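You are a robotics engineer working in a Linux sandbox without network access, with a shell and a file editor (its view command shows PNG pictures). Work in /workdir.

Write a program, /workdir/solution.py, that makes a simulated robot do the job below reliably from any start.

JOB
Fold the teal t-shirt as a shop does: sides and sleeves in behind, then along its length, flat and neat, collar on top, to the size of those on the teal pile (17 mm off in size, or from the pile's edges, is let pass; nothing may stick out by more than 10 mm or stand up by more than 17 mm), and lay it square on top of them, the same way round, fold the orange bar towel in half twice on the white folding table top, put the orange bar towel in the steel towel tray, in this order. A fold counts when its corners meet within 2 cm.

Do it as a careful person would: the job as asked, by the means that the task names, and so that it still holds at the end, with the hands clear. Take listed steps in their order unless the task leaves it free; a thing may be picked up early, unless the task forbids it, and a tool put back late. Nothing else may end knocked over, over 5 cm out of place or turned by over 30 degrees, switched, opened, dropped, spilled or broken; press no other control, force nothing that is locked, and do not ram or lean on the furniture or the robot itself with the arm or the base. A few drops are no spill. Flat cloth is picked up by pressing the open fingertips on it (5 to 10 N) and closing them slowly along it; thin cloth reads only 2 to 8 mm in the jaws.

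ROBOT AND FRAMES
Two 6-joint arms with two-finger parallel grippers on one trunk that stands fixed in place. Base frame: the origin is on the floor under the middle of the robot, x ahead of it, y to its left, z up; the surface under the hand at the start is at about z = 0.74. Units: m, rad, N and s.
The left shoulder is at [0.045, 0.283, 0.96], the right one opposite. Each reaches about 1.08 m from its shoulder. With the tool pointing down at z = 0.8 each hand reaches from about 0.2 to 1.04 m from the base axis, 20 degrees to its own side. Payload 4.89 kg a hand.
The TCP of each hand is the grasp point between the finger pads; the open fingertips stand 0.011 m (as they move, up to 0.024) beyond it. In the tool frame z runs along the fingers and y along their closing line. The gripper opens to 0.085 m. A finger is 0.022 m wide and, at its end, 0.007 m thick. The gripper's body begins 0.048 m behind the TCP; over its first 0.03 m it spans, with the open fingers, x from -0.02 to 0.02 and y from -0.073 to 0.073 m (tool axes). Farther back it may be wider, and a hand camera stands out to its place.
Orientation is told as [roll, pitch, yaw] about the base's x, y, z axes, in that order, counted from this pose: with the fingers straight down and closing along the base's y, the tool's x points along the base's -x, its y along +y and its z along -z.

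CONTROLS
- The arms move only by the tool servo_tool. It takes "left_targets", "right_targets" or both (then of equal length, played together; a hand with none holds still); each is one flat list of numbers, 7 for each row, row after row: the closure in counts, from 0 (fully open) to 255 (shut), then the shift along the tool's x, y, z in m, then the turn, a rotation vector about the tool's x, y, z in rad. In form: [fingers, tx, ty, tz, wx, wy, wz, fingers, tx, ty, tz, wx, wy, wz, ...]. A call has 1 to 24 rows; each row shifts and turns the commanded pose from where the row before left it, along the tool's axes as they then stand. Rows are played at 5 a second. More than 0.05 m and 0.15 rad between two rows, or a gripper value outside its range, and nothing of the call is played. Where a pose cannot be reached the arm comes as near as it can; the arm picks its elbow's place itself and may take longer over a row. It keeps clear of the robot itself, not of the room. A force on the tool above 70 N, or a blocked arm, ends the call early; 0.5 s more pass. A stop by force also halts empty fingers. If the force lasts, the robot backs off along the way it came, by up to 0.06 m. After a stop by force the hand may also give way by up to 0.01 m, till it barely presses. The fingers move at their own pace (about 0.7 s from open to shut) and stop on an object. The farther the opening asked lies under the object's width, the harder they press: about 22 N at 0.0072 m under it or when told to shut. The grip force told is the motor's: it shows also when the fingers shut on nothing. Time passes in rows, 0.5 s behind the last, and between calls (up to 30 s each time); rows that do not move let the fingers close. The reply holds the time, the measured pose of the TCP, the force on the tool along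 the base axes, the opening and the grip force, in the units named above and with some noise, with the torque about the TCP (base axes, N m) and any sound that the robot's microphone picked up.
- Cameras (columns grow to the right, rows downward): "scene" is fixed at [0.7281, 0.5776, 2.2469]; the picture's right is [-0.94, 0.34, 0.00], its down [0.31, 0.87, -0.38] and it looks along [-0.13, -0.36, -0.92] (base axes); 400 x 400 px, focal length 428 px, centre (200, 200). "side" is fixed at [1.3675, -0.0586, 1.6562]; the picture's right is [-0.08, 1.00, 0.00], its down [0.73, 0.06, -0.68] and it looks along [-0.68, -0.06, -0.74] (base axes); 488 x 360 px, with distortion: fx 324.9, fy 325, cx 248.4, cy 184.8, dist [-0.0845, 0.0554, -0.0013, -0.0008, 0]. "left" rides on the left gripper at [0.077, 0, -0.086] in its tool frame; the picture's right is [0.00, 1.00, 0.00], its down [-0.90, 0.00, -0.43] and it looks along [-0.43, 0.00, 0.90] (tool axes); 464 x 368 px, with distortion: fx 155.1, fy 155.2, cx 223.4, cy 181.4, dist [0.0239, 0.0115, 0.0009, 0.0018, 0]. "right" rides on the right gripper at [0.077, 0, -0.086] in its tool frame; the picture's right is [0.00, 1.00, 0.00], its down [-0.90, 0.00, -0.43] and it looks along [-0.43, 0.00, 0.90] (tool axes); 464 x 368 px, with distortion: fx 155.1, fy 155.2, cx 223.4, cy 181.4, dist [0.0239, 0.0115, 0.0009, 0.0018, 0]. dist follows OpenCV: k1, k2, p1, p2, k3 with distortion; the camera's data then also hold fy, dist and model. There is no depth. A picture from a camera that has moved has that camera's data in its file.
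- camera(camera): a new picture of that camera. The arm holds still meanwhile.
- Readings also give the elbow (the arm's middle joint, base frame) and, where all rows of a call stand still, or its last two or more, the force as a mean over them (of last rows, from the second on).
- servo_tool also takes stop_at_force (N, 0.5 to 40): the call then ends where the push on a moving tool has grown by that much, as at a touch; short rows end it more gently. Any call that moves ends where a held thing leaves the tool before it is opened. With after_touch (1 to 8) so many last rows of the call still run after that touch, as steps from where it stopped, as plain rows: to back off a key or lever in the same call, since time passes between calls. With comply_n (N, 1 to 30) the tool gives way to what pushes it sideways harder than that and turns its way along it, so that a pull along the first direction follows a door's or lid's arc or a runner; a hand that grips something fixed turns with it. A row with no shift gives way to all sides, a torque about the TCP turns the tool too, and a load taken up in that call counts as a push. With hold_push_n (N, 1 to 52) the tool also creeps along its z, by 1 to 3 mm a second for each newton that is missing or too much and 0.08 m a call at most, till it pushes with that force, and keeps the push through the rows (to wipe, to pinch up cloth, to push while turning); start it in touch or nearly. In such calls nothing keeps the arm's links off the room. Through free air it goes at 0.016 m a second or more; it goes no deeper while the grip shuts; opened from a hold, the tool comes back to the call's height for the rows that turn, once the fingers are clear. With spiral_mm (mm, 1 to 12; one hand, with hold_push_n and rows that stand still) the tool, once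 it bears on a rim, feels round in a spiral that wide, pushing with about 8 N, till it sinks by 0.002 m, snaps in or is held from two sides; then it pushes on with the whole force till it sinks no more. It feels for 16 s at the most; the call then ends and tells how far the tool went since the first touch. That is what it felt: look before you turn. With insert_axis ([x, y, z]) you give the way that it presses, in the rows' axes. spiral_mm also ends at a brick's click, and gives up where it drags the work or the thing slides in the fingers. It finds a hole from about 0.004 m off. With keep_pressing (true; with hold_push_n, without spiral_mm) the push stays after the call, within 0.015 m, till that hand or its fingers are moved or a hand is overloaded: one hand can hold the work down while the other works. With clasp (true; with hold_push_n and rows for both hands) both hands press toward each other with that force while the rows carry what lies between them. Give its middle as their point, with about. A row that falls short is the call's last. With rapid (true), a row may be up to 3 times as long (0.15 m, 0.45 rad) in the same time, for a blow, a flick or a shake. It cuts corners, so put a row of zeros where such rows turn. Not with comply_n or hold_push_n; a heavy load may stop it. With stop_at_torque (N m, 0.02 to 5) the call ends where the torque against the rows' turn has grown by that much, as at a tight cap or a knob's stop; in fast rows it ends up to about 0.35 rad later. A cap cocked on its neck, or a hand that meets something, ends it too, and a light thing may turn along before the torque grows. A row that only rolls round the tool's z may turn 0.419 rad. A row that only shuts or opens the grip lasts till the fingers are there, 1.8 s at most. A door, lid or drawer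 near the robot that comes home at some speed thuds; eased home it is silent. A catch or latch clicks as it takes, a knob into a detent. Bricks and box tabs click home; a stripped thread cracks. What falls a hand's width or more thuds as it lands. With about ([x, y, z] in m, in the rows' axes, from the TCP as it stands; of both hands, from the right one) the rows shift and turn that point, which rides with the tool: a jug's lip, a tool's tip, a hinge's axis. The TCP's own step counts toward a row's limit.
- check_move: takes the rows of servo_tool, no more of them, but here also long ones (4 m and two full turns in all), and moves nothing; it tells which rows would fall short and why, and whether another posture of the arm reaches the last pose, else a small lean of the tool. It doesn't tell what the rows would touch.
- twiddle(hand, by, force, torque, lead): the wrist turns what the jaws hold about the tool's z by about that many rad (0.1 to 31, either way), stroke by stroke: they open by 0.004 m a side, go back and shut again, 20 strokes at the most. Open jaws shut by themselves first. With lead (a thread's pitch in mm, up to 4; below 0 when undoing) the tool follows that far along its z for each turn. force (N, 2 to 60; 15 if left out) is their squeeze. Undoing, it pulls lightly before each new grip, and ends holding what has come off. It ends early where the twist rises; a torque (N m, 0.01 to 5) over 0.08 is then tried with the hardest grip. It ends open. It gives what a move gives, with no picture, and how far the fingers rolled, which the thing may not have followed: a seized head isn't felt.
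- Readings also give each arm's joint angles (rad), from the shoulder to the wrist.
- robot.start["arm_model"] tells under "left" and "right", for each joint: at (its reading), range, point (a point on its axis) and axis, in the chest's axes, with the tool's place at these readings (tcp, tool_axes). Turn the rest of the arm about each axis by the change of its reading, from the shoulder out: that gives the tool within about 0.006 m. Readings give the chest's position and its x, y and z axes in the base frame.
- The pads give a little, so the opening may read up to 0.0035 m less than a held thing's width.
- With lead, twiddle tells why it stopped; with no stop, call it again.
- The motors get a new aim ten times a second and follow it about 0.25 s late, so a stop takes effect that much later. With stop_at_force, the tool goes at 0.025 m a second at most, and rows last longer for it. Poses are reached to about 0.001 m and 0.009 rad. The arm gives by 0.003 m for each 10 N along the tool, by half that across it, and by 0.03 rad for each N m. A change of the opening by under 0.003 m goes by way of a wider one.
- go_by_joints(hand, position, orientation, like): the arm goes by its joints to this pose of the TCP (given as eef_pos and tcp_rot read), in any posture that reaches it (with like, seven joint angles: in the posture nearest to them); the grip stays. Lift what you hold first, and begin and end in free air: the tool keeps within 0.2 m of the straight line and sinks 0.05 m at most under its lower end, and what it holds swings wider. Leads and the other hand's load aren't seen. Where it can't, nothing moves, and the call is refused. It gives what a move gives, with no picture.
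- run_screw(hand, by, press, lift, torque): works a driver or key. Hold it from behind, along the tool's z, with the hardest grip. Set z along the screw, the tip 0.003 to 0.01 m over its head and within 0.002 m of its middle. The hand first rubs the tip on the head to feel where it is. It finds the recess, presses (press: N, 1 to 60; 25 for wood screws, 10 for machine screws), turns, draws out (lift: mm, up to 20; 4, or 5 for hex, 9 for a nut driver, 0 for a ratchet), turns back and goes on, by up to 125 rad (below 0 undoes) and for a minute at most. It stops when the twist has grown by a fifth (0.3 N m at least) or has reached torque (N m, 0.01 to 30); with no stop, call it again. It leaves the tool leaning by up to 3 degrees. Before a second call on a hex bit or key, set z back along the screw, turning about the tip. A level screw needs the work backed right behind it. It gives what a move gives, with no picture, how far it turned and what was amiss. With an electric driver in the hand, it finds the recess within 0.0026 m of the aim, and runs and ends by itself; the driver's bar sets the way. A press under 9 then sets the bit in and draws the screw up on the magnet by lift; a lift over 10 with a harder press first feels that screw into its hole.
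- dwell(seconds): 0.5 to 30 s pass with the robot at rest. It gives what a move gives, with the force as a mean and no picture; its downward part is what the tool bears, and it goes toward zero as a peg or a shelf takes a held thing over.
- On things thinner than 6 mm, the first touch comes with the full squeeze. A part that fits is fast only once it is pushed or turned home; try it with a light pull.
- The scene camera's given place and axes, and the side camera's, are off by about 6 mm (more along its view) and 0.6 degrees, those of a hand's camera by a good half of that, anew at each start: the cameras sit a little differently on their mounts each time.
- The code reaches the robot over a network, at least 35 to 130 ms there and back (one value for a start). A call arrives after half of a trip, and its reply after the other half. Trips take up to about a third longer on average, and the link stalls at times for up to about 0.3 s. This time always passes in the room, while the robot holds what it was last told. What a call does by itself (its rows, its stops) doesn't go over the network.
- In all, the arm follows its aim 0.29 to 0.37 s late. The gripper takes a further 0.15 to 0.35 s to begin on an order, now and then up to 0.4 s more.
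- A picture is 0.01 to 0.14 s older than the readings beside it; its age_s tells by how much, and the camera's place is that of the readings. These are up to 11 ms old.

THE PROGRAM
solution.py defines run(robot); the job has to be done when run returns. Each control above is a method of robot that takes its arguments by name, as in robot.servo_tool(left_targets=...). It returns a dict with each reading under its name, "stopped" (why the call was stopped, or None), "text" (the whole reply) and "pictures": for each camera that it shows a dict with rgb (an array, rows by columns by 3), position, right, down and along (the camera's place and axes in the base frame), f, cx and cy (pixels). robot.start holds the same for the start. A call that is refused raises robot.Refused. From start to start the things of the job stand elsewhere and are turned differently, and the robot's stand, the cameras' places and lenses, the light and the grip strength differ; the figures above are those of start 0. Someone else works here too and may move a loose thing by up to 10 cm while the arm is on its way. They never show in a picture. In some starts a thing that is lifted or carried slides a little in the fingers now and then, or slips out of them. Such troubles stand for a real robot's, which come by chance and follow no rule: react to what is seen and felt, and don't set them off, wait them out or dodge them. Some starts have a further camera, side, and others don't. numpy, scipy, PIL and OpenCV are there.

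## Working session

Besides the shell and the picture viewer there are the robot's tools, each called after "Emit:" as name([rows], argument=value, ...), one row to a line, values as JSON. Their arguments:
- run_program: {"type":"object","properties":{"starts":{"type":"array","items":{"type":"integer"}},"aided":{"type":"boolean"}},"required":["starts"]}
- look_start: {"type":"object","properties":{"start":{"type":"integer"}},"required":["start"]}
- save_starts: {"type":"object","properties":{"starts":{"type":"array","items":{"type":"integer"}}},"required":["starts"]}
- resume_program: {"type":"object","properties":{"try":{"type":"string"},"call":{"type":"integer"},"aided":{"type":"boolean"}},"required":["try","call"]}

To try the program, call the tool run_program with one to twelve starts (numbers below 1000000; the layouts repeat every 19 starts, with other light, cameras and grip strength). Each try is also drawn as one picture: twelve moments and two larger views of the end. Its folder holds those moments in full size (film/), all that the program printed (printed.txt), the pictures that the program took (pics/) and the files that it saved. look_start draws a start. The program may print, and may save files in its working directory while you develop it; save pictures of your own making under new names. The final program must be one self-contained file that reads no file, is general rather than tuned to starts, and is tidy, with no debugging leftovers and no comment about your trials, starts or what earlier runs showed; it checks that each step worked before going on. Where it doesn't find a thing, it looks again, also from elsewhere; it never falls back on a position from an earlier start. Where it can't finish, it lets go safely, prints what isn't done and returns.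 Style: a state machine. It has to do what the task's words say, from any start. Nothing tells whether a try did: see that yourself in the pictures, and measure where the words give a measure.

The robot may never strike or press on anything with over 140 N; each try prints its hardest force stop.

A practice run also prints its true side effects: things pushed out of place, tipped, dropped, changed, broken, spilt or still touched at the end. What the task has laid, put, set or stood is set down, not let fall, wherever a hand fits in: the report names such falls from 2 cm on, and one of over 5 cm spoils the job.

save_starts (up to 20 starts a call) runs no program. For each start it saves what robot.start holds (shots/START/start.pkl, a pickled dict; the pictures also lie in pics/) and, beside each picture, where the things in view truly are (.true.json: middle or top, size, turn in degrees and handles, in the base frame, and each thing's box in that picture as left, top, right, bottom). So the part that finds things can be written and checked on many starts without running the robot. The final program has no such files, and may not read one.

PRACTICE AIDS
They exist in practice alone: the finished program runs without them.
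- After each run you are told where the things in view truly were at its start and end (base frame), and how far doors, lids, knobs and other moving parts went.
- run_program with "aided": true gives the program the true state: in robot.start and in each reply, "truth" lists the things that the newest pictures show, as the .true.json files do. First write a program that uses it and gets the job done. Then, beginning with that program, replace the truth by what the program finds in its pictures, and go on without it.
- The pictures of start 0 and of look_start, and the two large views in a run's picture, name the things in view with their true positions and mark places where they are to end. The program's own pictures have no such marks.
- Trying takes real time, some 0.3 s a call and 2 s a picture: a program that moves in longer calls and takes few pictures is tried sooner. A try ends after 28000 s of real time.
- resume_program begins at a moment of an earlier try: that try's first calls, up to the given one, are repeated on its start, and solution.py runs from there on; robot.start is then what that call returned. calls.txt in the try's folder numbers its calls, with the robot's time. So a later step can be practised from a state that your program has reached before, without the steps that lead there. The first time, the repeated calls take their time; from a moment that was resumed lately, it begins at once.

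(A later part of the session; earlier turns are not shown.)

View /workdir/dev/o0.png

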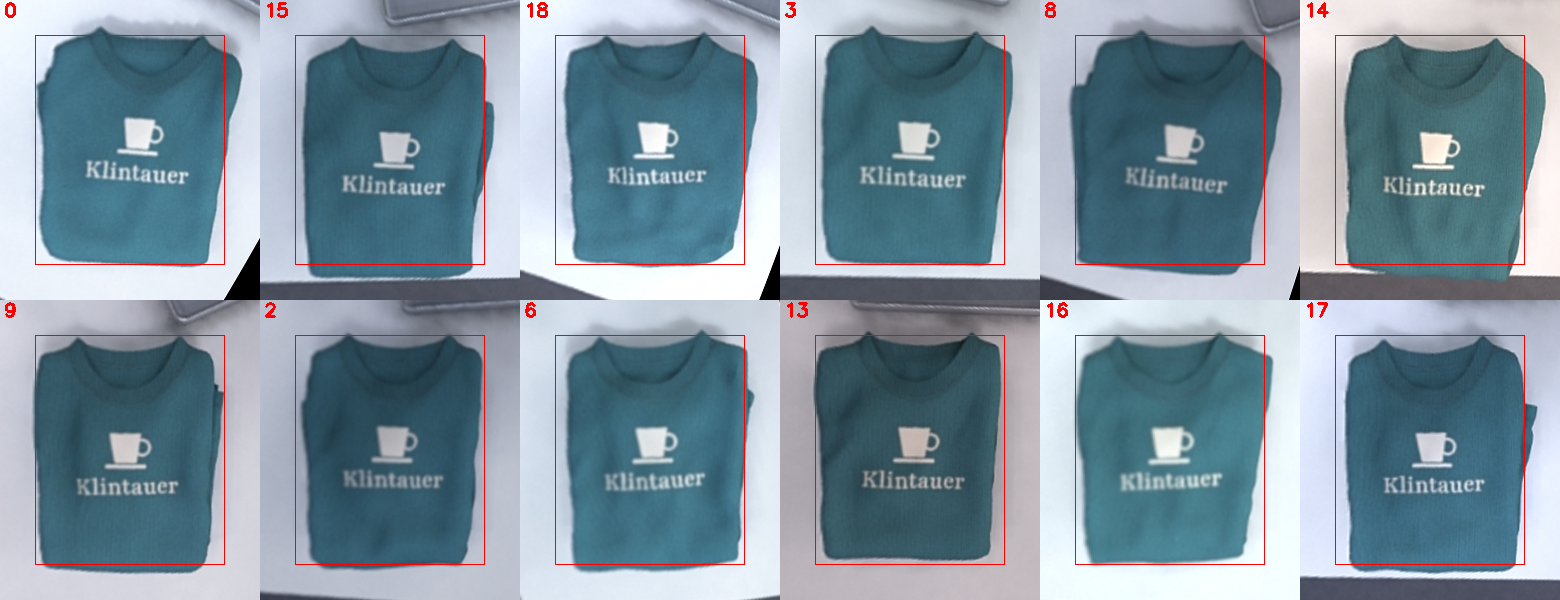

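View /workdir/dev/o.png

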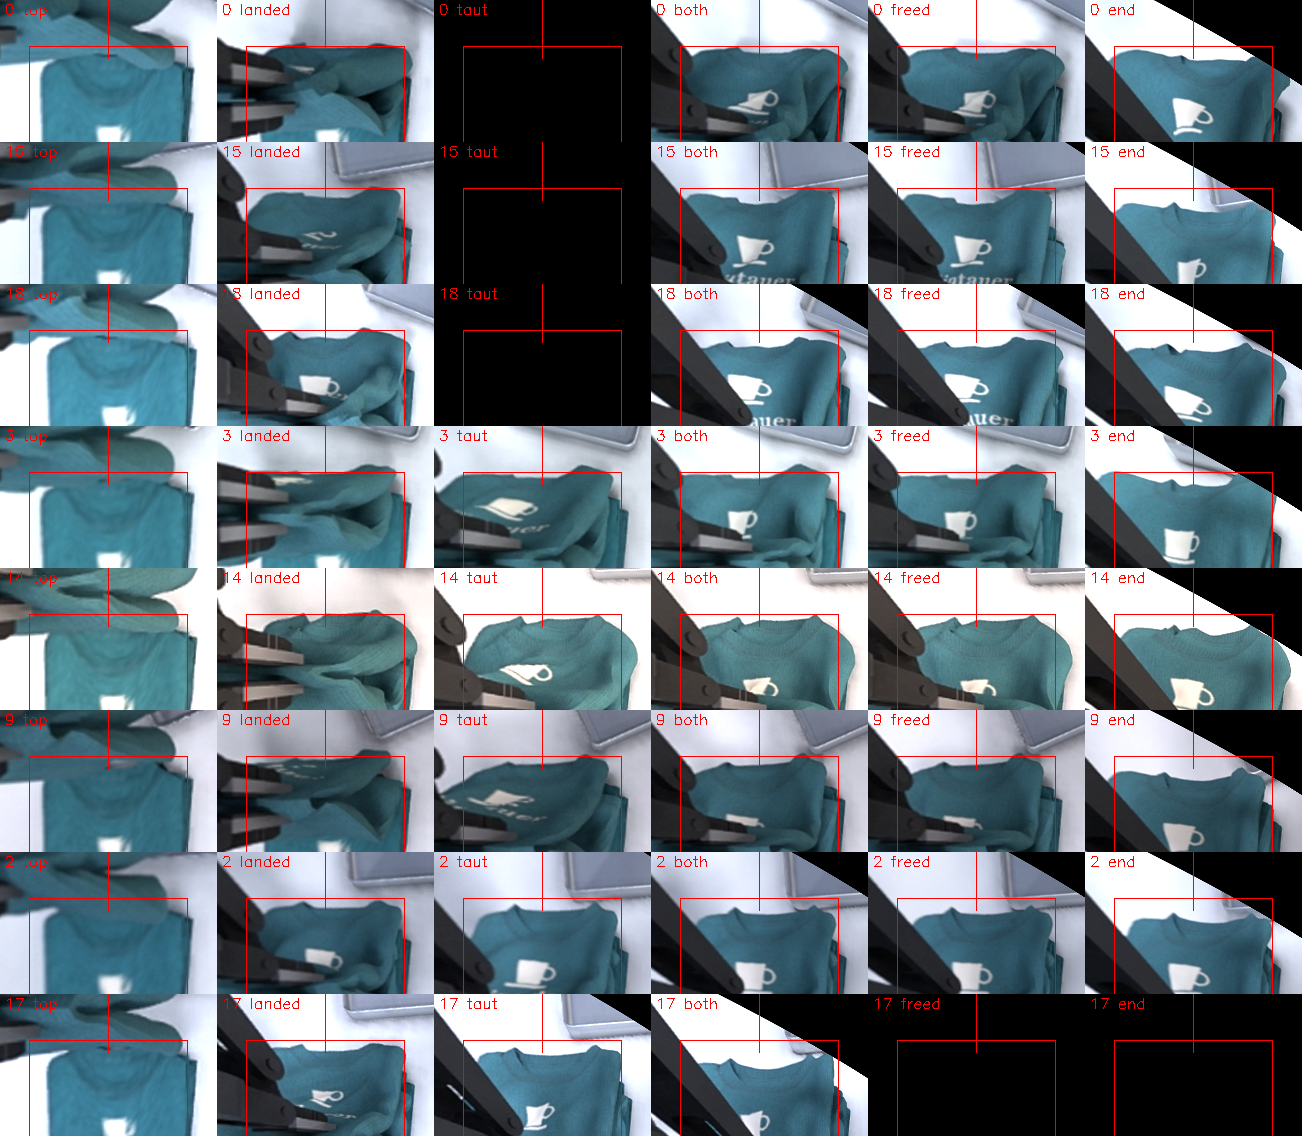

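```bash
cd /workdir; ls; ls dev; wc -l dev/motion.py dev/vision.py dev/job.py; cat dev/job.py
```

```text
dev
log.txt
pics
runs
shots
solution.py
start0
all_sc.png
all_sd.png
at.py
build.py
cs.py
dry.py
dry4.py
dryall.sh
dryall4.sh
e1.py
e2.py
e3.py
e4.py
e5.py
e6.py
e7.py
job.py
job_v1.py
job_v2.py
kin.py
lay.py
lg.sh
lib0.py
lib1.py
log.py
lp.py
m.png
m2.png
mock.py
mont.py
motion.py
motion_v1.py
o.png
o0.png
o1.png
p1.py
p2.py
p3.py
sk.py
st.sh
t1.py
t2.py
t3.py
t4.py
t5.py
t6.py
tag.py
tmpl.py
tw.py
util.py
v1.py
v2.py
v3.py
v4.py
v4.txt
v5.py
v6.py
v7.py
vision.py
vision_old.py
vision_v1.py
vision_v2.py
vw.py
vw_old.py
x1.py
x2.py
x3.py
x4.py
x5.py
  277 dev/motion.py
  210 dev/vision.py
  579 dev/job.py
 1066 total


class Eyes:
    """Looks at the table with the hand cameras."""

    def __init__(self, arms):
        self.arms, self.overviews, self.last_cloth = arms, 0, None

    def overview(self):
        """The whole table, each time from other places."""
        x = (0.65, 0.57, 0.72)[self.overviews % 3]
        self.overviews += 1
        pictures = []
        for y in (0.45, 0.15):
            self.arms.go({hand: [pose((x, y * SIDE[hand]), 1.18, -SIDE[hand] * np.pi / 2, OPEN)] for hand in HANDS})
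            pictures += [self.arms.picture(hand) for hand in HANDS]
        self.arms.park()
        return TopView(pictures, (0.65, 0), np.array([0.47, 0.82]), 0.755, 0.004)

    def views(self, centre, z, height, half=0.34, pixel=0.001):
        """Two views with the hand turned by half a turn between them, so that the camera's mounting error cancels."""
        hand, views = hand_for(centre), []
        self.arms.park([other(hand)])
        for yaw in sorted((-np.pi / 2, np.pi / 2), key=lambda yaw: abs(yaw - self.arms.at[hand][YAW])):
            goal = pose(centre + direction(yaw) * (0.077 - 0.13 * height), z + height - 0.11, yaw, OPEN)
            while goal[0] > 0.5 and posture(hand, goal[None, :3], tool_axes(goal[None]))[1] < 0.02:
                goal[0] -= 0.01
            self.arms.go({hand: [self.arms.raised(hand), goal]})
            views.append(TopView([self.arms.picture(hand)], centre, half, z, pixel))
        return views

    def cloth(self, centre, colour, z, height, apart=None):
        """The outline of the cloth near centre, leaving out what lies in the polygon apart."""
        for _ in range(3):
            blobs = [min(view.blobs(colour, apart), key=lambda blob: np.linalg.norm(blob.centre - centre), default=None)
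                     for view in self.views(centre, z, height)]
            if not all(blobs):
                break
            centre = np.mean([blob.centre for blob in blobs], axis=0)
            if all(blob.whole for blob in blobs):
                points = np.vstack([blob.points[::3] - blob.centre + centre for blob in blobs])
                self.last_cloth = points, colour, apart
                return points
            height = min(height + 0.12, 0.56)
        raise Trouble(f"the {colour} cloth is not in view")

    def cloth_shift(self, hands):
        """How far the edges that the hands now see lie from the outline of the cloth that was looked at last."""
        points, colour, apart = self.last_cloth
        view = TopView([self.arms.picture(hand) for hand in hands], points.mean(0), 0.4, TABLE + 0.005, 0.002)
        edge = [point for blob in view.blobs(colour, apart) for point in blob.edge]
        return np.percentile(cKDTree(points).query(edge)[0], 70) if edge else np.inf

    def pile(self, near):
        one, two = (view.fit_pile(near.headings(6)) for view in self.views(near.origin, PILE_TOP - 0.01, 0.29, 0.27, 0.002))
        if not (one and two and one.agrees(two, 0.025)):
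            raise Trouble("the pile is not in view")
        return one.halfway(two)

    def tray(self, near):
        one, two = (view.find_tray(near.headings(3)) for view in self.views(near.origin, RIM_TOP - 0.005, 0.3, 0.27, 0.002))
        if not (one and two and one.agrees(two, 0.025)):
            raise Trouble("the tray is not in view")
        return one.halfway(two)

    def glance_at_pile(self, hand, near):
        """The pile as seen past the shirt that hangs from the hand, from its fold end and its sides."""
        blobs = TopView([self.arms.picture(hand)], near.origin, 0.27, PILE_TOP - 0.01, 0.002, blind=50).blobs("teal")
        edge = largest(blobs).edge if blobs else []
        if len(edge) < 60:
            return None
        local = near.to_local(edge)
        fit = Fit(edge, 1.04 * PILE_SHAPE, near.angle, near.point(local[:, 0].min() + PILE_SIZE[0] / 2, local[:, 1].mean()))
        return fit if fit.typical < 0.005 else None

    def glance_at_tray(self, hand, near):
        return TopView([self.arms.picture(hand)], near.origin, 0.27, RIM_TOP - 0.005, 0.002).find_tray(near.headings(3))


class Bite(NamedTuple):
    """How to pinch: the opening, the cloth's thickness under the fingers, the push, and what the jaws should then read."""
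    opening: float
    thickness: float
    push: float
    least: float
    most: float

    def holds(self, width):
        return self.least <= width <= self.most


def along_path(spots, way, path):
    """Goals for shut hands, from their spots through a path of (shift along way, height over the table)."""
    return {hand: [pose(xy + shift * way, TABLE + z, yaw, 0) for shift, z in path] for hand, (xy, yaw) in spots.items()}


class Fingers:
    """What the hands do with cloth."""

    def __init__(self, arms):
        self.arms, self.taken, self.way = arms, {}, None

    def hover(self, spots, opening, way, lean=0.0):
        """Brings the open hands over their spots, each a point and a yaw; way points from the cloth's bulk to them."""
        self.taken, self.way = spots, way
        self.arms.go({hand: [self.arms.raised(hand), pose(xy, HOVER, yaw, opening, lean * way),
                             pose(xy, TABLE + 0.03, yaw, opening, lean * way, firm=1)] for hand, (xy, yaw) in spots.items()})

    def lower(self, hands, z):
        self.arms.go({hand: [self.arms.changed(hand, (z - self.arms.at[hand][2]) * UP)] for hand in hands}, step=0.011)

    def rub(self, openings, push, drift):
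        """Moves the fingertips slowly along the cloth to new openings; the hand drifts by that share of a finger's way."""
        rows = {}
        for hand, opening in openings.items():
            start = self.arms.at[hand][WIDTH]
            widths = [start] * 2 + list(np.linspace(start, opening, 7)) + [opening]
            shifts = [drift * (start - width) / 2 + (0.0004 * (row % 2), 0) for row, width in enumerate(widths)]
            rows[hand] = [self.arms.at[hand]] + [self.arms.changed(hand, np.append(shift, 0), width)
                                                 for shift, width in zip(shifts, widths)]
        self.arms.play(rows, hold_push_n=push)

    def set_openings(self, *openings):
        self.arms.play({hand: [self.arms.at[hand]] + [self.arms.changed(hand, width=row[hand]) for row in openings]
                        for hand in openings[0]})

    def shut(self, hands, bite):
        """Shuts the fingers; those that stop on loose cloth before they squeeze it bite again."""
        self.set_openings(dict.fromkeys(hands, 0))
        for _ in range(2):
            loose = [hand for hand in hands if self.arms.squeeze(hand) < 14 or self.arms.width(hand) > bite.most]
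            if loose:
                self.set_openings({hand: self.arms.width(hand) + 0.004 for hand in loose}, dict.fromkeys(loose, 0))

    def pinch(self, hands, bite, drift=0.0):
        """Pinches up the cloth; a hand that gets too little tries wider, one that gets a wad spreads it and tries narrower."""
        above, drift = {hand: self.arms.at[hand].copy() for hand in hands}, drift * self.way
        for _ in range(3):
            self.lower(hands, TABLE + bite.thickness)
            self.rub(dict.fromkeys(hands, 0.016), bite.push, drift)
            self.shut(hands, bite)
            hands = [hand for hand in hands if not bite.holds(self.arms.width(hand))]
            if not hands:
                return
            wads = [hand for hand in hands if self.arms.width(hand) > bite.most]
            self.set_openings(dict.fromkeys(hands, 0.016))
            if wads:
                self.rub({hand: above[hand][WIDTH] + 0.008 for hand in wads}, bite.push / 2, drift)
            for hand in hands:
                above[hand][WIDTH] += -0.006 if hand in wads else 0.008
            self.arms.go({hand: [self.arms.changed(hand, 0.004 * UP), self.arms.changed(hand, 0.025 * UP), above[hand]]
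                          for hand in hands})
        raise Trouble("the fingers get no good hold of the cloth")

    def carry(self, goals, step=0.033, most_lean=0.9):
        """Moves with cloth in the hands and makes sure that it is still there."""
        self.arms.go(goals, step, most_lean)
        if any(self.arms.width(hand) < 0.001 for hand in goals):
            raise Trouble("the cloth slipped out")

    def let_go(self, hands, width, drift=(0, 0)):
        self.set_openings(dict.fromkeys(hands, width))
        goals = {}
        for hand in hands:
            out = np.append(drift, 0) - 0.035 * tool_axes(self.arms.at[hand])[:, 2]
            goals[hand] = [self.arms.changed(hand, out), self.arms.changed(hand, out + 0.06 * UP)]
        self.arms.go(goals, step=0.025)

    def put_back(self):
        """Lays what hangs from the hands back on the table, trailing behind them, and lets go."""
        hands, goals = [hand for hand in HANDS if self.arms.at[hand][WIDTH] < 0.02], {}
        for hand in hands:
            (xy, yaw), here = self.taken[hand], self.arms.at[hand]
            drop = here[2] - TABLE - 0.03
            if drop > 0.1 or (drop > 0.02 and np.linalg.norm(here[:2] - xy) < 0.15):
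                goals[hand] = [pose(xy - drop / 2 * self.way, here[2], yaw, 0), pose(xy + drop / 2 * self.way, TABLE + 0.03, yaw, 0)]
        if goals:
            with suppress(Trouble):
                self.arms.go(goals, 0.033)
        if hands:
            self.let_go(hands, 0.025)

    def share_out(self, points, way, path):
        """Gives each hand the point that suits the two arms best, and from there the path of (shift along way, height)."""
        yaw, options = closing_yaw(way), []
        for hands in (HANDS, HANDS[::-1]):
            spots = {hand: (xy, yaw) for hand, xy in zip(hands, points)}
            goals = along_path(spots, way, path)
            down = Plan(self.arms.at, {hand: [pose(xy, HOVER, yaw, 0), pose(xy, TABLE, yaw, 0, firm=1)]
                                       for hand, xy in zip(hands, points)})
            travel = sum(np.linalg.norm(xy - self.arms.at[hand][:2]) for hand, xy in zip(hands, points))
            options.append((down.cost + Plan(down.end(), goals, 0.033).cost + 1e-3 * travel, spots, goals))
        return min(options, key=lambda option: option[0])[1:]

    def pat(self, hand, points, yaw, z):
        """Presses the open fingertips down to the height z at each point in turn."""
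        z -= OPEN_TIP_RISE
        self.arms.go({hand: [self.arms.raised(hand), pose(points[0], HOVER, yaw, OPEN)]})
        self.arms.go({hand: [pose(xy, z + above, yaw, OPEN, firm=1) for xy in points
                             for above in (0.045, 0.045, 0.012, 0.003, 0, 0, 0.045)]})


SIDE_GRIPS = (0.04, 0.385)
FIRST_CREASE = (0.084, 0.083)
FIRST_LIFT = 0.105
STRIP_WIDTH = 0.165
WAIST = 0.22
WAIST_GRIPS = (0.045, -0.055)
EARLY = 0.08
PEEL = 0.15
CARRY = 0.033
PRE_TURN = 14.5
MOST_LEAN = 0.7
SIDE_BITE = Bite(0.038, 0.002, 6, 0.0024, 0.007)
WAIST_BITE = Bite(0.048, 0.005, 6, 0.0045, 0.0105)
PACKET_BITE = Bite(0.056, 0.012, 4, 0.0045, 0.014)
TOWEL_BITE = Bite(0.045, 0.002, 6, 0.0012, 0.005)
HALF_TOWEL_BITE = Bite(0.05, 0.003, 5, 0.002, 0.006)
RIDGE_BITE = Bite(0.05, 0.003, 5, 0.003, 0.0075)
QUARTER_TOWEL_BITE = Bite(0.038, 0.007, 4, 0.003, 0.0075)
PATS = [(0.013, -0.03), (0.013, -0.01), (0.013, 0.01), (0.013, 0.03), (0.038, 0.023), (0.038, 0), (0.038, -0.023),
        (0.07, -0.03), (0.07, 0.03), (0.095, 0), (0.115, 0.03), (0.115, -0.03),
        (0.14, 0), (0.16, -0.03), (0.16, 0.03), (0.19, 0.03), (0.19, -0.03)]
FOLD_ROLL = (0.002, 0.007)
MOST_VISITS = 9
MOST_RECOVERIES = 4
SHIRT_SLACK = 0.017
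CORNER_SLACK = 0.02


def waist_spots(shirt, along, near):
    """Each hand's point and yaw on a line across the shirt."""
    side = SIDE[near] * np.sign(shirt.across[1])
    return {hand: (shirt.point(along, side * across), closing_yaw(shirt.along, -SIDE[hand] * np.pi / 2))
            for hand, across in zip((near, other(near)), WAIST_GRIPS)}


class Slope:
    """The line down which the hanging shirt is laid on the pile, collar end first.

    Where the far hand cannot reach its foot, that hand lets go early; if that is not enough, the slope ends short
    and the near hand draws the shirt on.
    """

    def __init__(self, pile, near):
        self.pile, self.near = pile, near
        for miss in np.arange(0, 0.25, 0.01):
            self.early, self.short = min(miss, EARLY), max(0, miss - EARLY)
            poses = self.poses(self.early, self.short)
            if Plan(poses, {hand: [poses[hand]] * 4 for hand in HANDS}, most_lean=MOST_LEAN).shortfall() < 0.002:
                return
        raise Trouble("the pile is out of reach")

    def poses(self, back, short):
        """Both hands, so far back from the foot of a slope that ends so far short."""
        foot = waist_spots(self.pile, 0.035 - PILE_SIZE[0] / 2, self.near)[self.near][0]
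        across = self.pile.to_local(foot)[1]
        grip = Place(foot - short * unit(foot - self.pile.origin), self.pile.angle + PRE_TURN * short * across)
        z = PILE_TOP + 0.035 + max(back / 4, 1.025 * back - 0.0155)
        spots = waist_spots(Place(grip.point(0, -across), grip.angle), back, self.near)
        return {hand: pose(xy, z, yaw, 0) for hand, (xy, yaw) in spots.items()}


class State(Enum):
    FIND_THINGS = auto()
    INSPECT_SHIRT = auto()
    FOLD_FIRST_SIDE = auto()
    FOLD_SECOND_SIDE = auto()
    LIFT_STRIP = auto()
    LIFT_PACKET = auto()
    LAY_SHIRT = auto()
    INSPECT_STACK = auto()
    PAT_STACK = auto()
    INSPECT_TOWEL = auto()
    SLIDE_TOWEL = auto()
    FOLD_TOWEL_ONCE = auto()
    FOLD_TOWEL_TWICE = auto()
    LIFT_TOWEL = auto()
    LAY_TOWEL = auto()
    INSPECT_TRAY = auto()
    RECOVER = auto()
    DONE = auto()


class Job:
    """The state machine: each state is the method of its name, and returns the next state."""

    def __init__(self, robot):
        self.arms, self.refused = Arms(robot), robot.Refused
        self.eyes, self.fingers = Eyes(self.arms), Fingers(self.arms)
        self.pile = self.tray = self.shirt = self.stack = self.towel = self.near = self.far = None
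        self.look_at = self.look_height = self.towel_at = None
        self.folded_side, self.crease = 0, np.array([-1.0, 0.0])
        self.shirt_laid = self.patted = self.towel_laid = False
        self.undone = {"shirt": "the shirt is not folded and on the pile", "folds": "the towel is not folded twice",
< truncated lines 377-382 >
...le state is not State.DONE and visits[state] < (MOST_RECOVERIES if state is State.RECOVER else MOST_VISITS):
            visits[state] += 1
            try:
                state = getattr(self, state.name.lower())()
            except (Trouble, self.refused) as trouble:
                print(f"{state.name}: {trouble}")
                state = State.RECOVER
        for step in (self.fingers.put_back, self.arms.park):
            with suppress(Trouble, self.refused):
                step()
        print("Not done: " + "; ".join(self.undone.values()) if self.undone else "Done.")

    def recover(self):
        self.fingers.put_back()
        self.arms.park()
        return State.FIND_THINGS

    def find_things(self):
        """Finds on the whole table what is still needed, and tells where to go on."""
        view = self.eyes.overview()
        self.tray = view.find_tray(np.radians(np.arange(-90, 90, 4)))
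        towels = view.blobs("orange")
        if not self.shirt_laid:
            self.pile = view.find_pile(np.radians(np.arange(-90, 90, 9)))
        if not (self.pile and self.tray and towels):
            raise Trouble("the pile, the tray or the towel is not in view")
        self.near = hand_for(self.pile.origin)
        self.far, self.towel_at = other(self.near), largest(towels).centre
        if self.towel_laid and np.linalg.norm(self.towel_at - self.tray.origin) < 0.15:
            return State.INSPECT_TRAY
        if self.towel_begun:
            return self.look(State.INSPECT_TOWEL, self.towel_at, 0.38)
        shirts = [blob for blob in view.blobs("teal", self.round_pile()) if blob.area > 0.02]
        if shirts:
            return self.look(State.INSPECT_SHIRT, largest(shirts).centre, 0.52)
        if not self.shirt_laid:
            raise Trouble("the shirt is not in view")
        return State.INSPECT_STACK

    def look(self, state, centre, height):
        """Goes on to an inspection that looks at centre from that height."""
        self.look_at, self.look_height = centre, height
        return state

    def round_pile(self):
        return self.pile.to_base(box_shape(PILE_SIZE + 0.035))

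    def inspect_shirt(self):
        """Tells from the outline how far the shirt is folded."""
        points = self.eyes.cloth(self.look_at, "teal", TABLE + 0.005, self.look_height, self.round_pile())
        angles = [self.shirt.angle] if self.shirt else np.arange(4) * np.pi / 2
        stages = [(State.FOLD_FIRST_SIDE, 0, shirt_shape(FLAT_SIDE, FLAT_SIDE)),
                  (State.FOLD_SECOND_SIDE, 1, shirt_shape(FOLDED_SIDE, FLAT_SIDE)),
                  (State.FOLD_SECOND_SIDE, -1, shirt_shape(FLAT_SIDE, FOLDED_SIDE)),
                  (State.LIFT_STRIP, 0, shirt_shape(FOLDED_SIDE, FOLDED_SIDE)), (State.LIFT_PACKET, 0, 1.04 * PILE_SHAPE)]
        fits = [best_fit(points, shape, angles) for _, _, shape in stages]
        best = int(np.argmin([fit.error for fit in fits]))
        if fits[best].error > 0.014:
            raise Trouble("the shirt lies in no known shape")
        self.shirt, (state, self.folded_side, _) = fits[best], stages[best]
        return state

    def approach(self, spots, opening, way, lean=0.0):
        """Goes to the spots and makes sure that the cloth is still there."""
        self.fingers.hover(spots, opening, way, lean)
        if self.eyes.cloth_shift(spots) > 0.014:
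            raise Trouble("the cloth is no longer where it was")

    def fold_under(self, points, way, path, bite):
        """Lifts the cloth at two points of the crease till the flap hangs, and lays it down over the flap."""
        self.arms.park()
        spots, goals = self.fingers.share_out(points, way, path)
        self.approach(spots, bite.opening, way)
        self.fingers.pinch(HANDS, bite)
        self.fingers.carry(goals)
        self.fingers.let_go(HANDS, 0.02, 0.01 * way)

    def fold_first_side(self):
        """The lift is so low that the sleeve's tip doubles back and cannot stick out on the other side."""
        side = -np.sign(self.shirt.across @ (self.pile.origin - self.shirt.origin))
        points = [self.shirt.point(along, side * across) for along, across in zip(SIDE_GRIPS, FIRST_CREASE)]
        path = [(-0.02, 0.07), (-0.07, FIRST_LIFT), (FIRST_LIFT - 0.1, 0.035), (FIRST_LIFT - 0.07, 0.03)]
        self.fold_under(points, side * self.shirt.across, path, SIDE_BITE)
        return self.look(State.INSPECT_SHIRT, self.shirt.point(0.22, side * 0.03), 0.42)

    def fold_second_side(self):
        """Swings the second crease up about the first one, which stays where it is."""
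        side, ridge = self.folded_side, SIDE_BITE.opening / 2
        edge = self.shirt.edge(1, side * FOLDED_SIDE[0][1], (0.03, 0.4))
        points = [self.shirt.point(along, edge(along) - side * STRIP_WIDTH) for along in SIDE_GRIPS]
        path = [(STRIP_WIDTH - ridge) * direction(angle) - (STRIP_WIDTH, 0) for angle in np.radians([22, 45, 68, 90])]
        path += [(-ridge - 0.02, 0.033), (-ridge + 0.002, 0.03)]
        self.fold_under(points, -side * self.shirt.across, path, SIDE_BITE)
        return self.look(State.INSPECT_SHIRT, self.shirt.point(0.22, 0), 0.3)

    def aim_at_pile(self):
        self.pile = self.eyes.pile(self.pile)
        self.arms.park()
        if self.pile.along @ self.shirt.along < 0:
            raise Trouble("the shirt lies the other way round than the pile")

    def lift_strip(self):
        """Lifts the shirt by its waist, so that it hangs in half."""
        self.aim_at_pile()
        spots = waist_spots(self.shirt, WAIST, self.near)
        self.approach(spots, WAIST_BITE.opening, -self.shirt.along)
        self.fingers.pinch(HANDS, WAIST_BITE)
        self.fingers.carry(along_path(spots, self.shirt.along, [(PEEL, 0.22), (PEEL, 0.29)]), CARRY)
        return State.LAY_SHIRT

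    def lift_packet(self):
        """Takes up a shirt that was put back folded, by its last crease."""
        self.aim_at_pile()
        spots = waist_spots(self.shirt, 0.018 - PILE_SIZE[0] / 2, self.near)
        self.approach(spots, PACKET_BITE.opening, -self.shirt.along)
        self.fingers.pinch(HANDS, PACKET_BITE, drift=-1)
        self.fingers.carry(along_path(spots, self.shirt.along, [(0.02, 0.06), (0.1, 0.29)]), CARRY)
        return State.LAY_SHIRT

    def lay_shirt(self):
        """Brings the shirt to the pile, makes sure that the pile is still there, and lays the shirt on it."""
        slope, near, far = Slope(self.pile, self.near), self.near, self.far
        early, short = slope.early, slope.short
        top = slope.poses(0.225, short)
        for back in (0, 0.06):
            self.fingers.carry({hand: [top[hand] + pose(back * self.pile.along, 0, 0, 0)] for hand in HANDS}, CARRY)
            seen = self.eyes.glance_at_pile(near, self.pile)
            if seen:
                break
        if not seen:
            raise Trouble("the pile is no longer in view")
        if not seen.agrees(self.pile, 0.022):
            self.pile = seen
            return State.LAY_SHIRT
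        if back:
            self.fingers.carry({hand: [top[hand]] for hand in HANDS}, CARRY)
        self.fingers.carry({hand: [slope.poses(back, short)[hand] for back in (max(early, 0.02), early)] for hand in HANDS},
                           0.025, MOST_LEAN + 0.05)
        self.shirt_laid, self.patted = True, False
        if early:
            self.fingers.let_go([far], 0.025)
            self.arms.go({far: [self.arms.changed(far, (-0.1, 0.15 * SIDE[far], 0.03))]})
            self.fingers.carry({near: [slope.poses(*at)[near] for at in ((min(early, 0.02), short), (0, short), (0, 0))]}, 0.015)
        self.fingers.let_go([near] if early else HANDS, 0.025, -0.01 * self.pile.along)
        return State.INSPECT_STACK

    def inspect_stack(self):
        """Measures the shirt against the pile's edges."""
        self.stack = self.pile.to_local(self.eyes.cloth(self.pile.origin, "teal", PILE_TOP + 0.016, 0.28))
        low, high = np.percentile(self.stack, (1, 99), axis=0)
        off = np.abs([low + PILE_SIZE / 2, high - PILE_SIZE / 2, high - low - PILE_SIZE]).max()
        if off > 0.06:
            raise Trouble("the shirt does not lie on the pile")
        if not self.patted:
            return State.PAT_STACK
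        self.tick("shirt", off <= SHIRT_SLACK, f"the shirt lies {1000 * off:.0f} mm off the pile's size or edges")
        self.towel_begun = True
        return self.look(State.INSPECT_TOWEL, self.towel_at, 0.38)

    def tick(self, step, good, flaw):
        self.undone[step] = flaw
        if good:
            del self.undone[step]

    def pat_stack(self):
        """Pats the shirt flat, from its last crease to its collar."""
        along, across = self.stack.T
        end = np.percentile(along, 5)
        sides = across[np.abs(along - end - 0.04) < 0.02]
        crease = Place(self.pile.point(end, (sides.min() + sides.max()) / 2), self.pile.angle)
        self.fingers.pat(self.near, crease.to_base(np.array(PATS)), closing_yaw(crease.across), PILE_TOP + 0.005)
        self.patted = True
        return State.INSPECT_STACK

    def inspect_towel(self):
        """Tells from the outline how far the towel is folded."""
        points = self.eyes.cloth(self.look_at, "orange", TABLE + 0.003, self.look_height)
        stages = [(State.FOLD_TOWEL_ONCE, (1, 1)), (State.FOLD_TOWEL_TWICE, (1, 0.5)), (State.LIFT_TOWEL, (0.5, 0.5))]
        fits = [best_fit(points, box_shape(TOWEL_SIZE * share), np.radians([0, 45, 90, -45])) for _, share in stages]
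        best = int(np.argmin([fit.error for fit in fits]))
        self.towel, state = fits[best], stages[best][0]
        if self.towel.error > 0.014:
            raise Trouble("the towel lies in no known shape")
        if state is State.FOLD_TOWEL_ONCE and np.linalg.norm(self.towel.origin - self.folding_place()) > 0.05:
            return State.SLIDE_TOWEL
        if state is State.LIFT_TOWEL:
            self.tick("folds", self.towel.worst < CORNER_SLACK, "the towel's corners do not meet")
        return state

    def folding_place(self):
        return np.array([0.63, 0.08 * SIDE[self.far]])

    def slide_towel(self):
        """Draws the flat towel over the table to where both hands reach it."""
        hand, shift = hand_for(self.towel.origin), self.folding_place() - self.towel.origin
        self.approach({hand: (self.towel.origin + 0.105 * unit(shift), closing_yaw(leftward(shift)))}, OPEN, unit(shift))
        self.fingers.lower([hand], TABLE - 0.007)
        self.arms.play({hand: [self.arms.at[hand]] * 6}, hold_push_n=4)
        self.arms.go({hand: [self.arms.changed(hand, np.append(shift, 0))]}, step=0.025, hold_push_n=4)
        return self.look(State.INSPECT_TOWEL, self.folding_place(), 0.38)

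    def fold_towel_once(self):
        way = self.towel.across * np.sign(self.towel.across[1]) * SIDE[self.near]
        path = [(0, 0.08), (-0.06, 0.145), (0.06, 0.04), (0.09, 0.03)]
        self.fold_under([self.towel.point(along, 0) - FOLD_ROLL[0] * way for along in (-0.145, 0.145)], way, path, TOWEL_BITE)
        return self.look(State.INSPECT_TOWEL, self.towel.origin + 0.035 * way, 0.28)

    def fold_towel_twice(self):
        """One hand pinches both layers at the first crease and raises a ridge across the middle, which the other takes."""
        self.arms.park()
        towel, near, far = self.towel, self.near, self.far
        self.crease = way = -towel.along * np.sign(towel.along[0])
        first_crease = towel.across * np.sign(towel.across[1]) * SIDE[near]
        spots = {hand: (towel.origin + first_crease * across - FOLD_ROLL[1] * way, closing_yaw(way, -SIDE[hand] * np.pi / 2))
                 for hand, across in ((near, TOWEL_SIZE[1] / 4 - 0.01), (far, 0.02 - TOWEL_SIZE[1] / 4))}
        self.approach(spots, HALF_TOWEL_BITE.opening, way)
        self.fingers.pinch([near], HALF_TOWEL_BITE)
        self.fingers.carry({near: [self.arms.changed(near, 0.02 * UP)]}, 0.011)
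        self.fingers.lower([far], TABLE + 0.012)
        self.fingers.shut([far], RIDGE_BITE)
        if not RIDGE_BITE.holds(self.arms.width(far)):
            self.fingers.set_openings({far: RIDGE_BITE.opening})
            self.fingers.pinch([far], RIDGE_BITE)
        self.fingers.carry(along_path(spots, way, [(0, 0.06), (0, 0.1), (-0.07, 0.185), (0.08, 0.04), (0.11, 0.03)]))
        self.fingers.let_go(HANDS, 0.025, 0.01 * way)
        return self.look(State.INSPECT_TOWEL, towel.origin + 0.05 * way, 0.25)

    def lift_towel(self):
        """Takes the towel by its last crease, so that it hangs folded."""
        hand, towel = self.near, self.towel
        self.tray = self.eyes.tray(self.tray)
        self.crease = way = towel.along * np.sign(towel.along @ self.crease)
        spots = {hand: (towel.origin + way * (TOWEL_SIZE[0] / 4 - 0.006), closing_yaw(way, SIDE[hand] * np.pi / 2))}
        self.approach(spots, QUARTER_TOWEL_BITE.opening, way, lean=0.1)
        self.fingers.pinch([hand], QUARTER_TOWEL_BITE, drift=-1)
        self.fingers.carry(along_path(spots, -way, [(0.024, 0.045), (0.044, 0.08), (0.084, 0.19)]), 0.025)
        return State.LAY_TOWEL

    def lay_towel(self):
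        """Brings the towel to the tray, makes sure that the tray is still there, and lays the towel in, loose end first."""
        hand, tray = self.near, self.tray
        yaw, turn = self.fingers.taken[hand][1], wrap(tray.angle - self.towel.angle, np.pi)
        if abs(yaw + turn) > 2.3:
            turn -= np.pi * np.sign(turn)
        way = turning(turn) @ self.crease

        def over(shift, z):
            return pose(tray.origin + shift * way, TABLE + z, yaw + turn, 0)

        for shift, z in ((-0.14, 0.19), (-0.03, 0.27)):
            self.fingers.carry({hand: [over(shift, z)]})
            seen = self.eyes.glance_at_tray(hand, tray)
            if seen:
                break
        if not seen:
            raise Trouble("the tray is no longer in view")
        if not seen.agrees(tray, 0.016):
            self.tray = seen
            return State.LAY_TOWEL
        path = [(-0.14, 0.19), (-0.14, 0.145), (-0.08, 0.135), (0.033, 0.04), (0.063, 0.025)]
        self.fingers.carry({hand: [over(shift, z) for shift, z in path]}, 0.025)
        self.towel_laid, self.crease = True, way
        self.fingers.let_go([hand], 0.035)
        return State.INSPECT_TRAY

    def inspect_tray(self):
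        """Makes sure that the towel lies inside the rim, still folded."""
        self.tray = tray = self.eyes.tray(self.tray)
        points = self.eyes.cloth(tray.origin, "orange", TABLE + 0.008, 0.25)
        towel = best_fit(points, box_shape(TOWEL_SIZE / 2), tray.angle + np.radians([0, 45, 90, -45]))
        inside = (np.abs(tray.to_local(points)) < TRAY_RIM / 2).all()
        self.tick("tray", inside, "the towel lies over the tray's rim")
        if towel.worst > CORNER_SLACK:
            self.undone["folds"] = "the towel's corners do not meet"
        return State.DONE


def run(robot):
    Job(robot).work()
```

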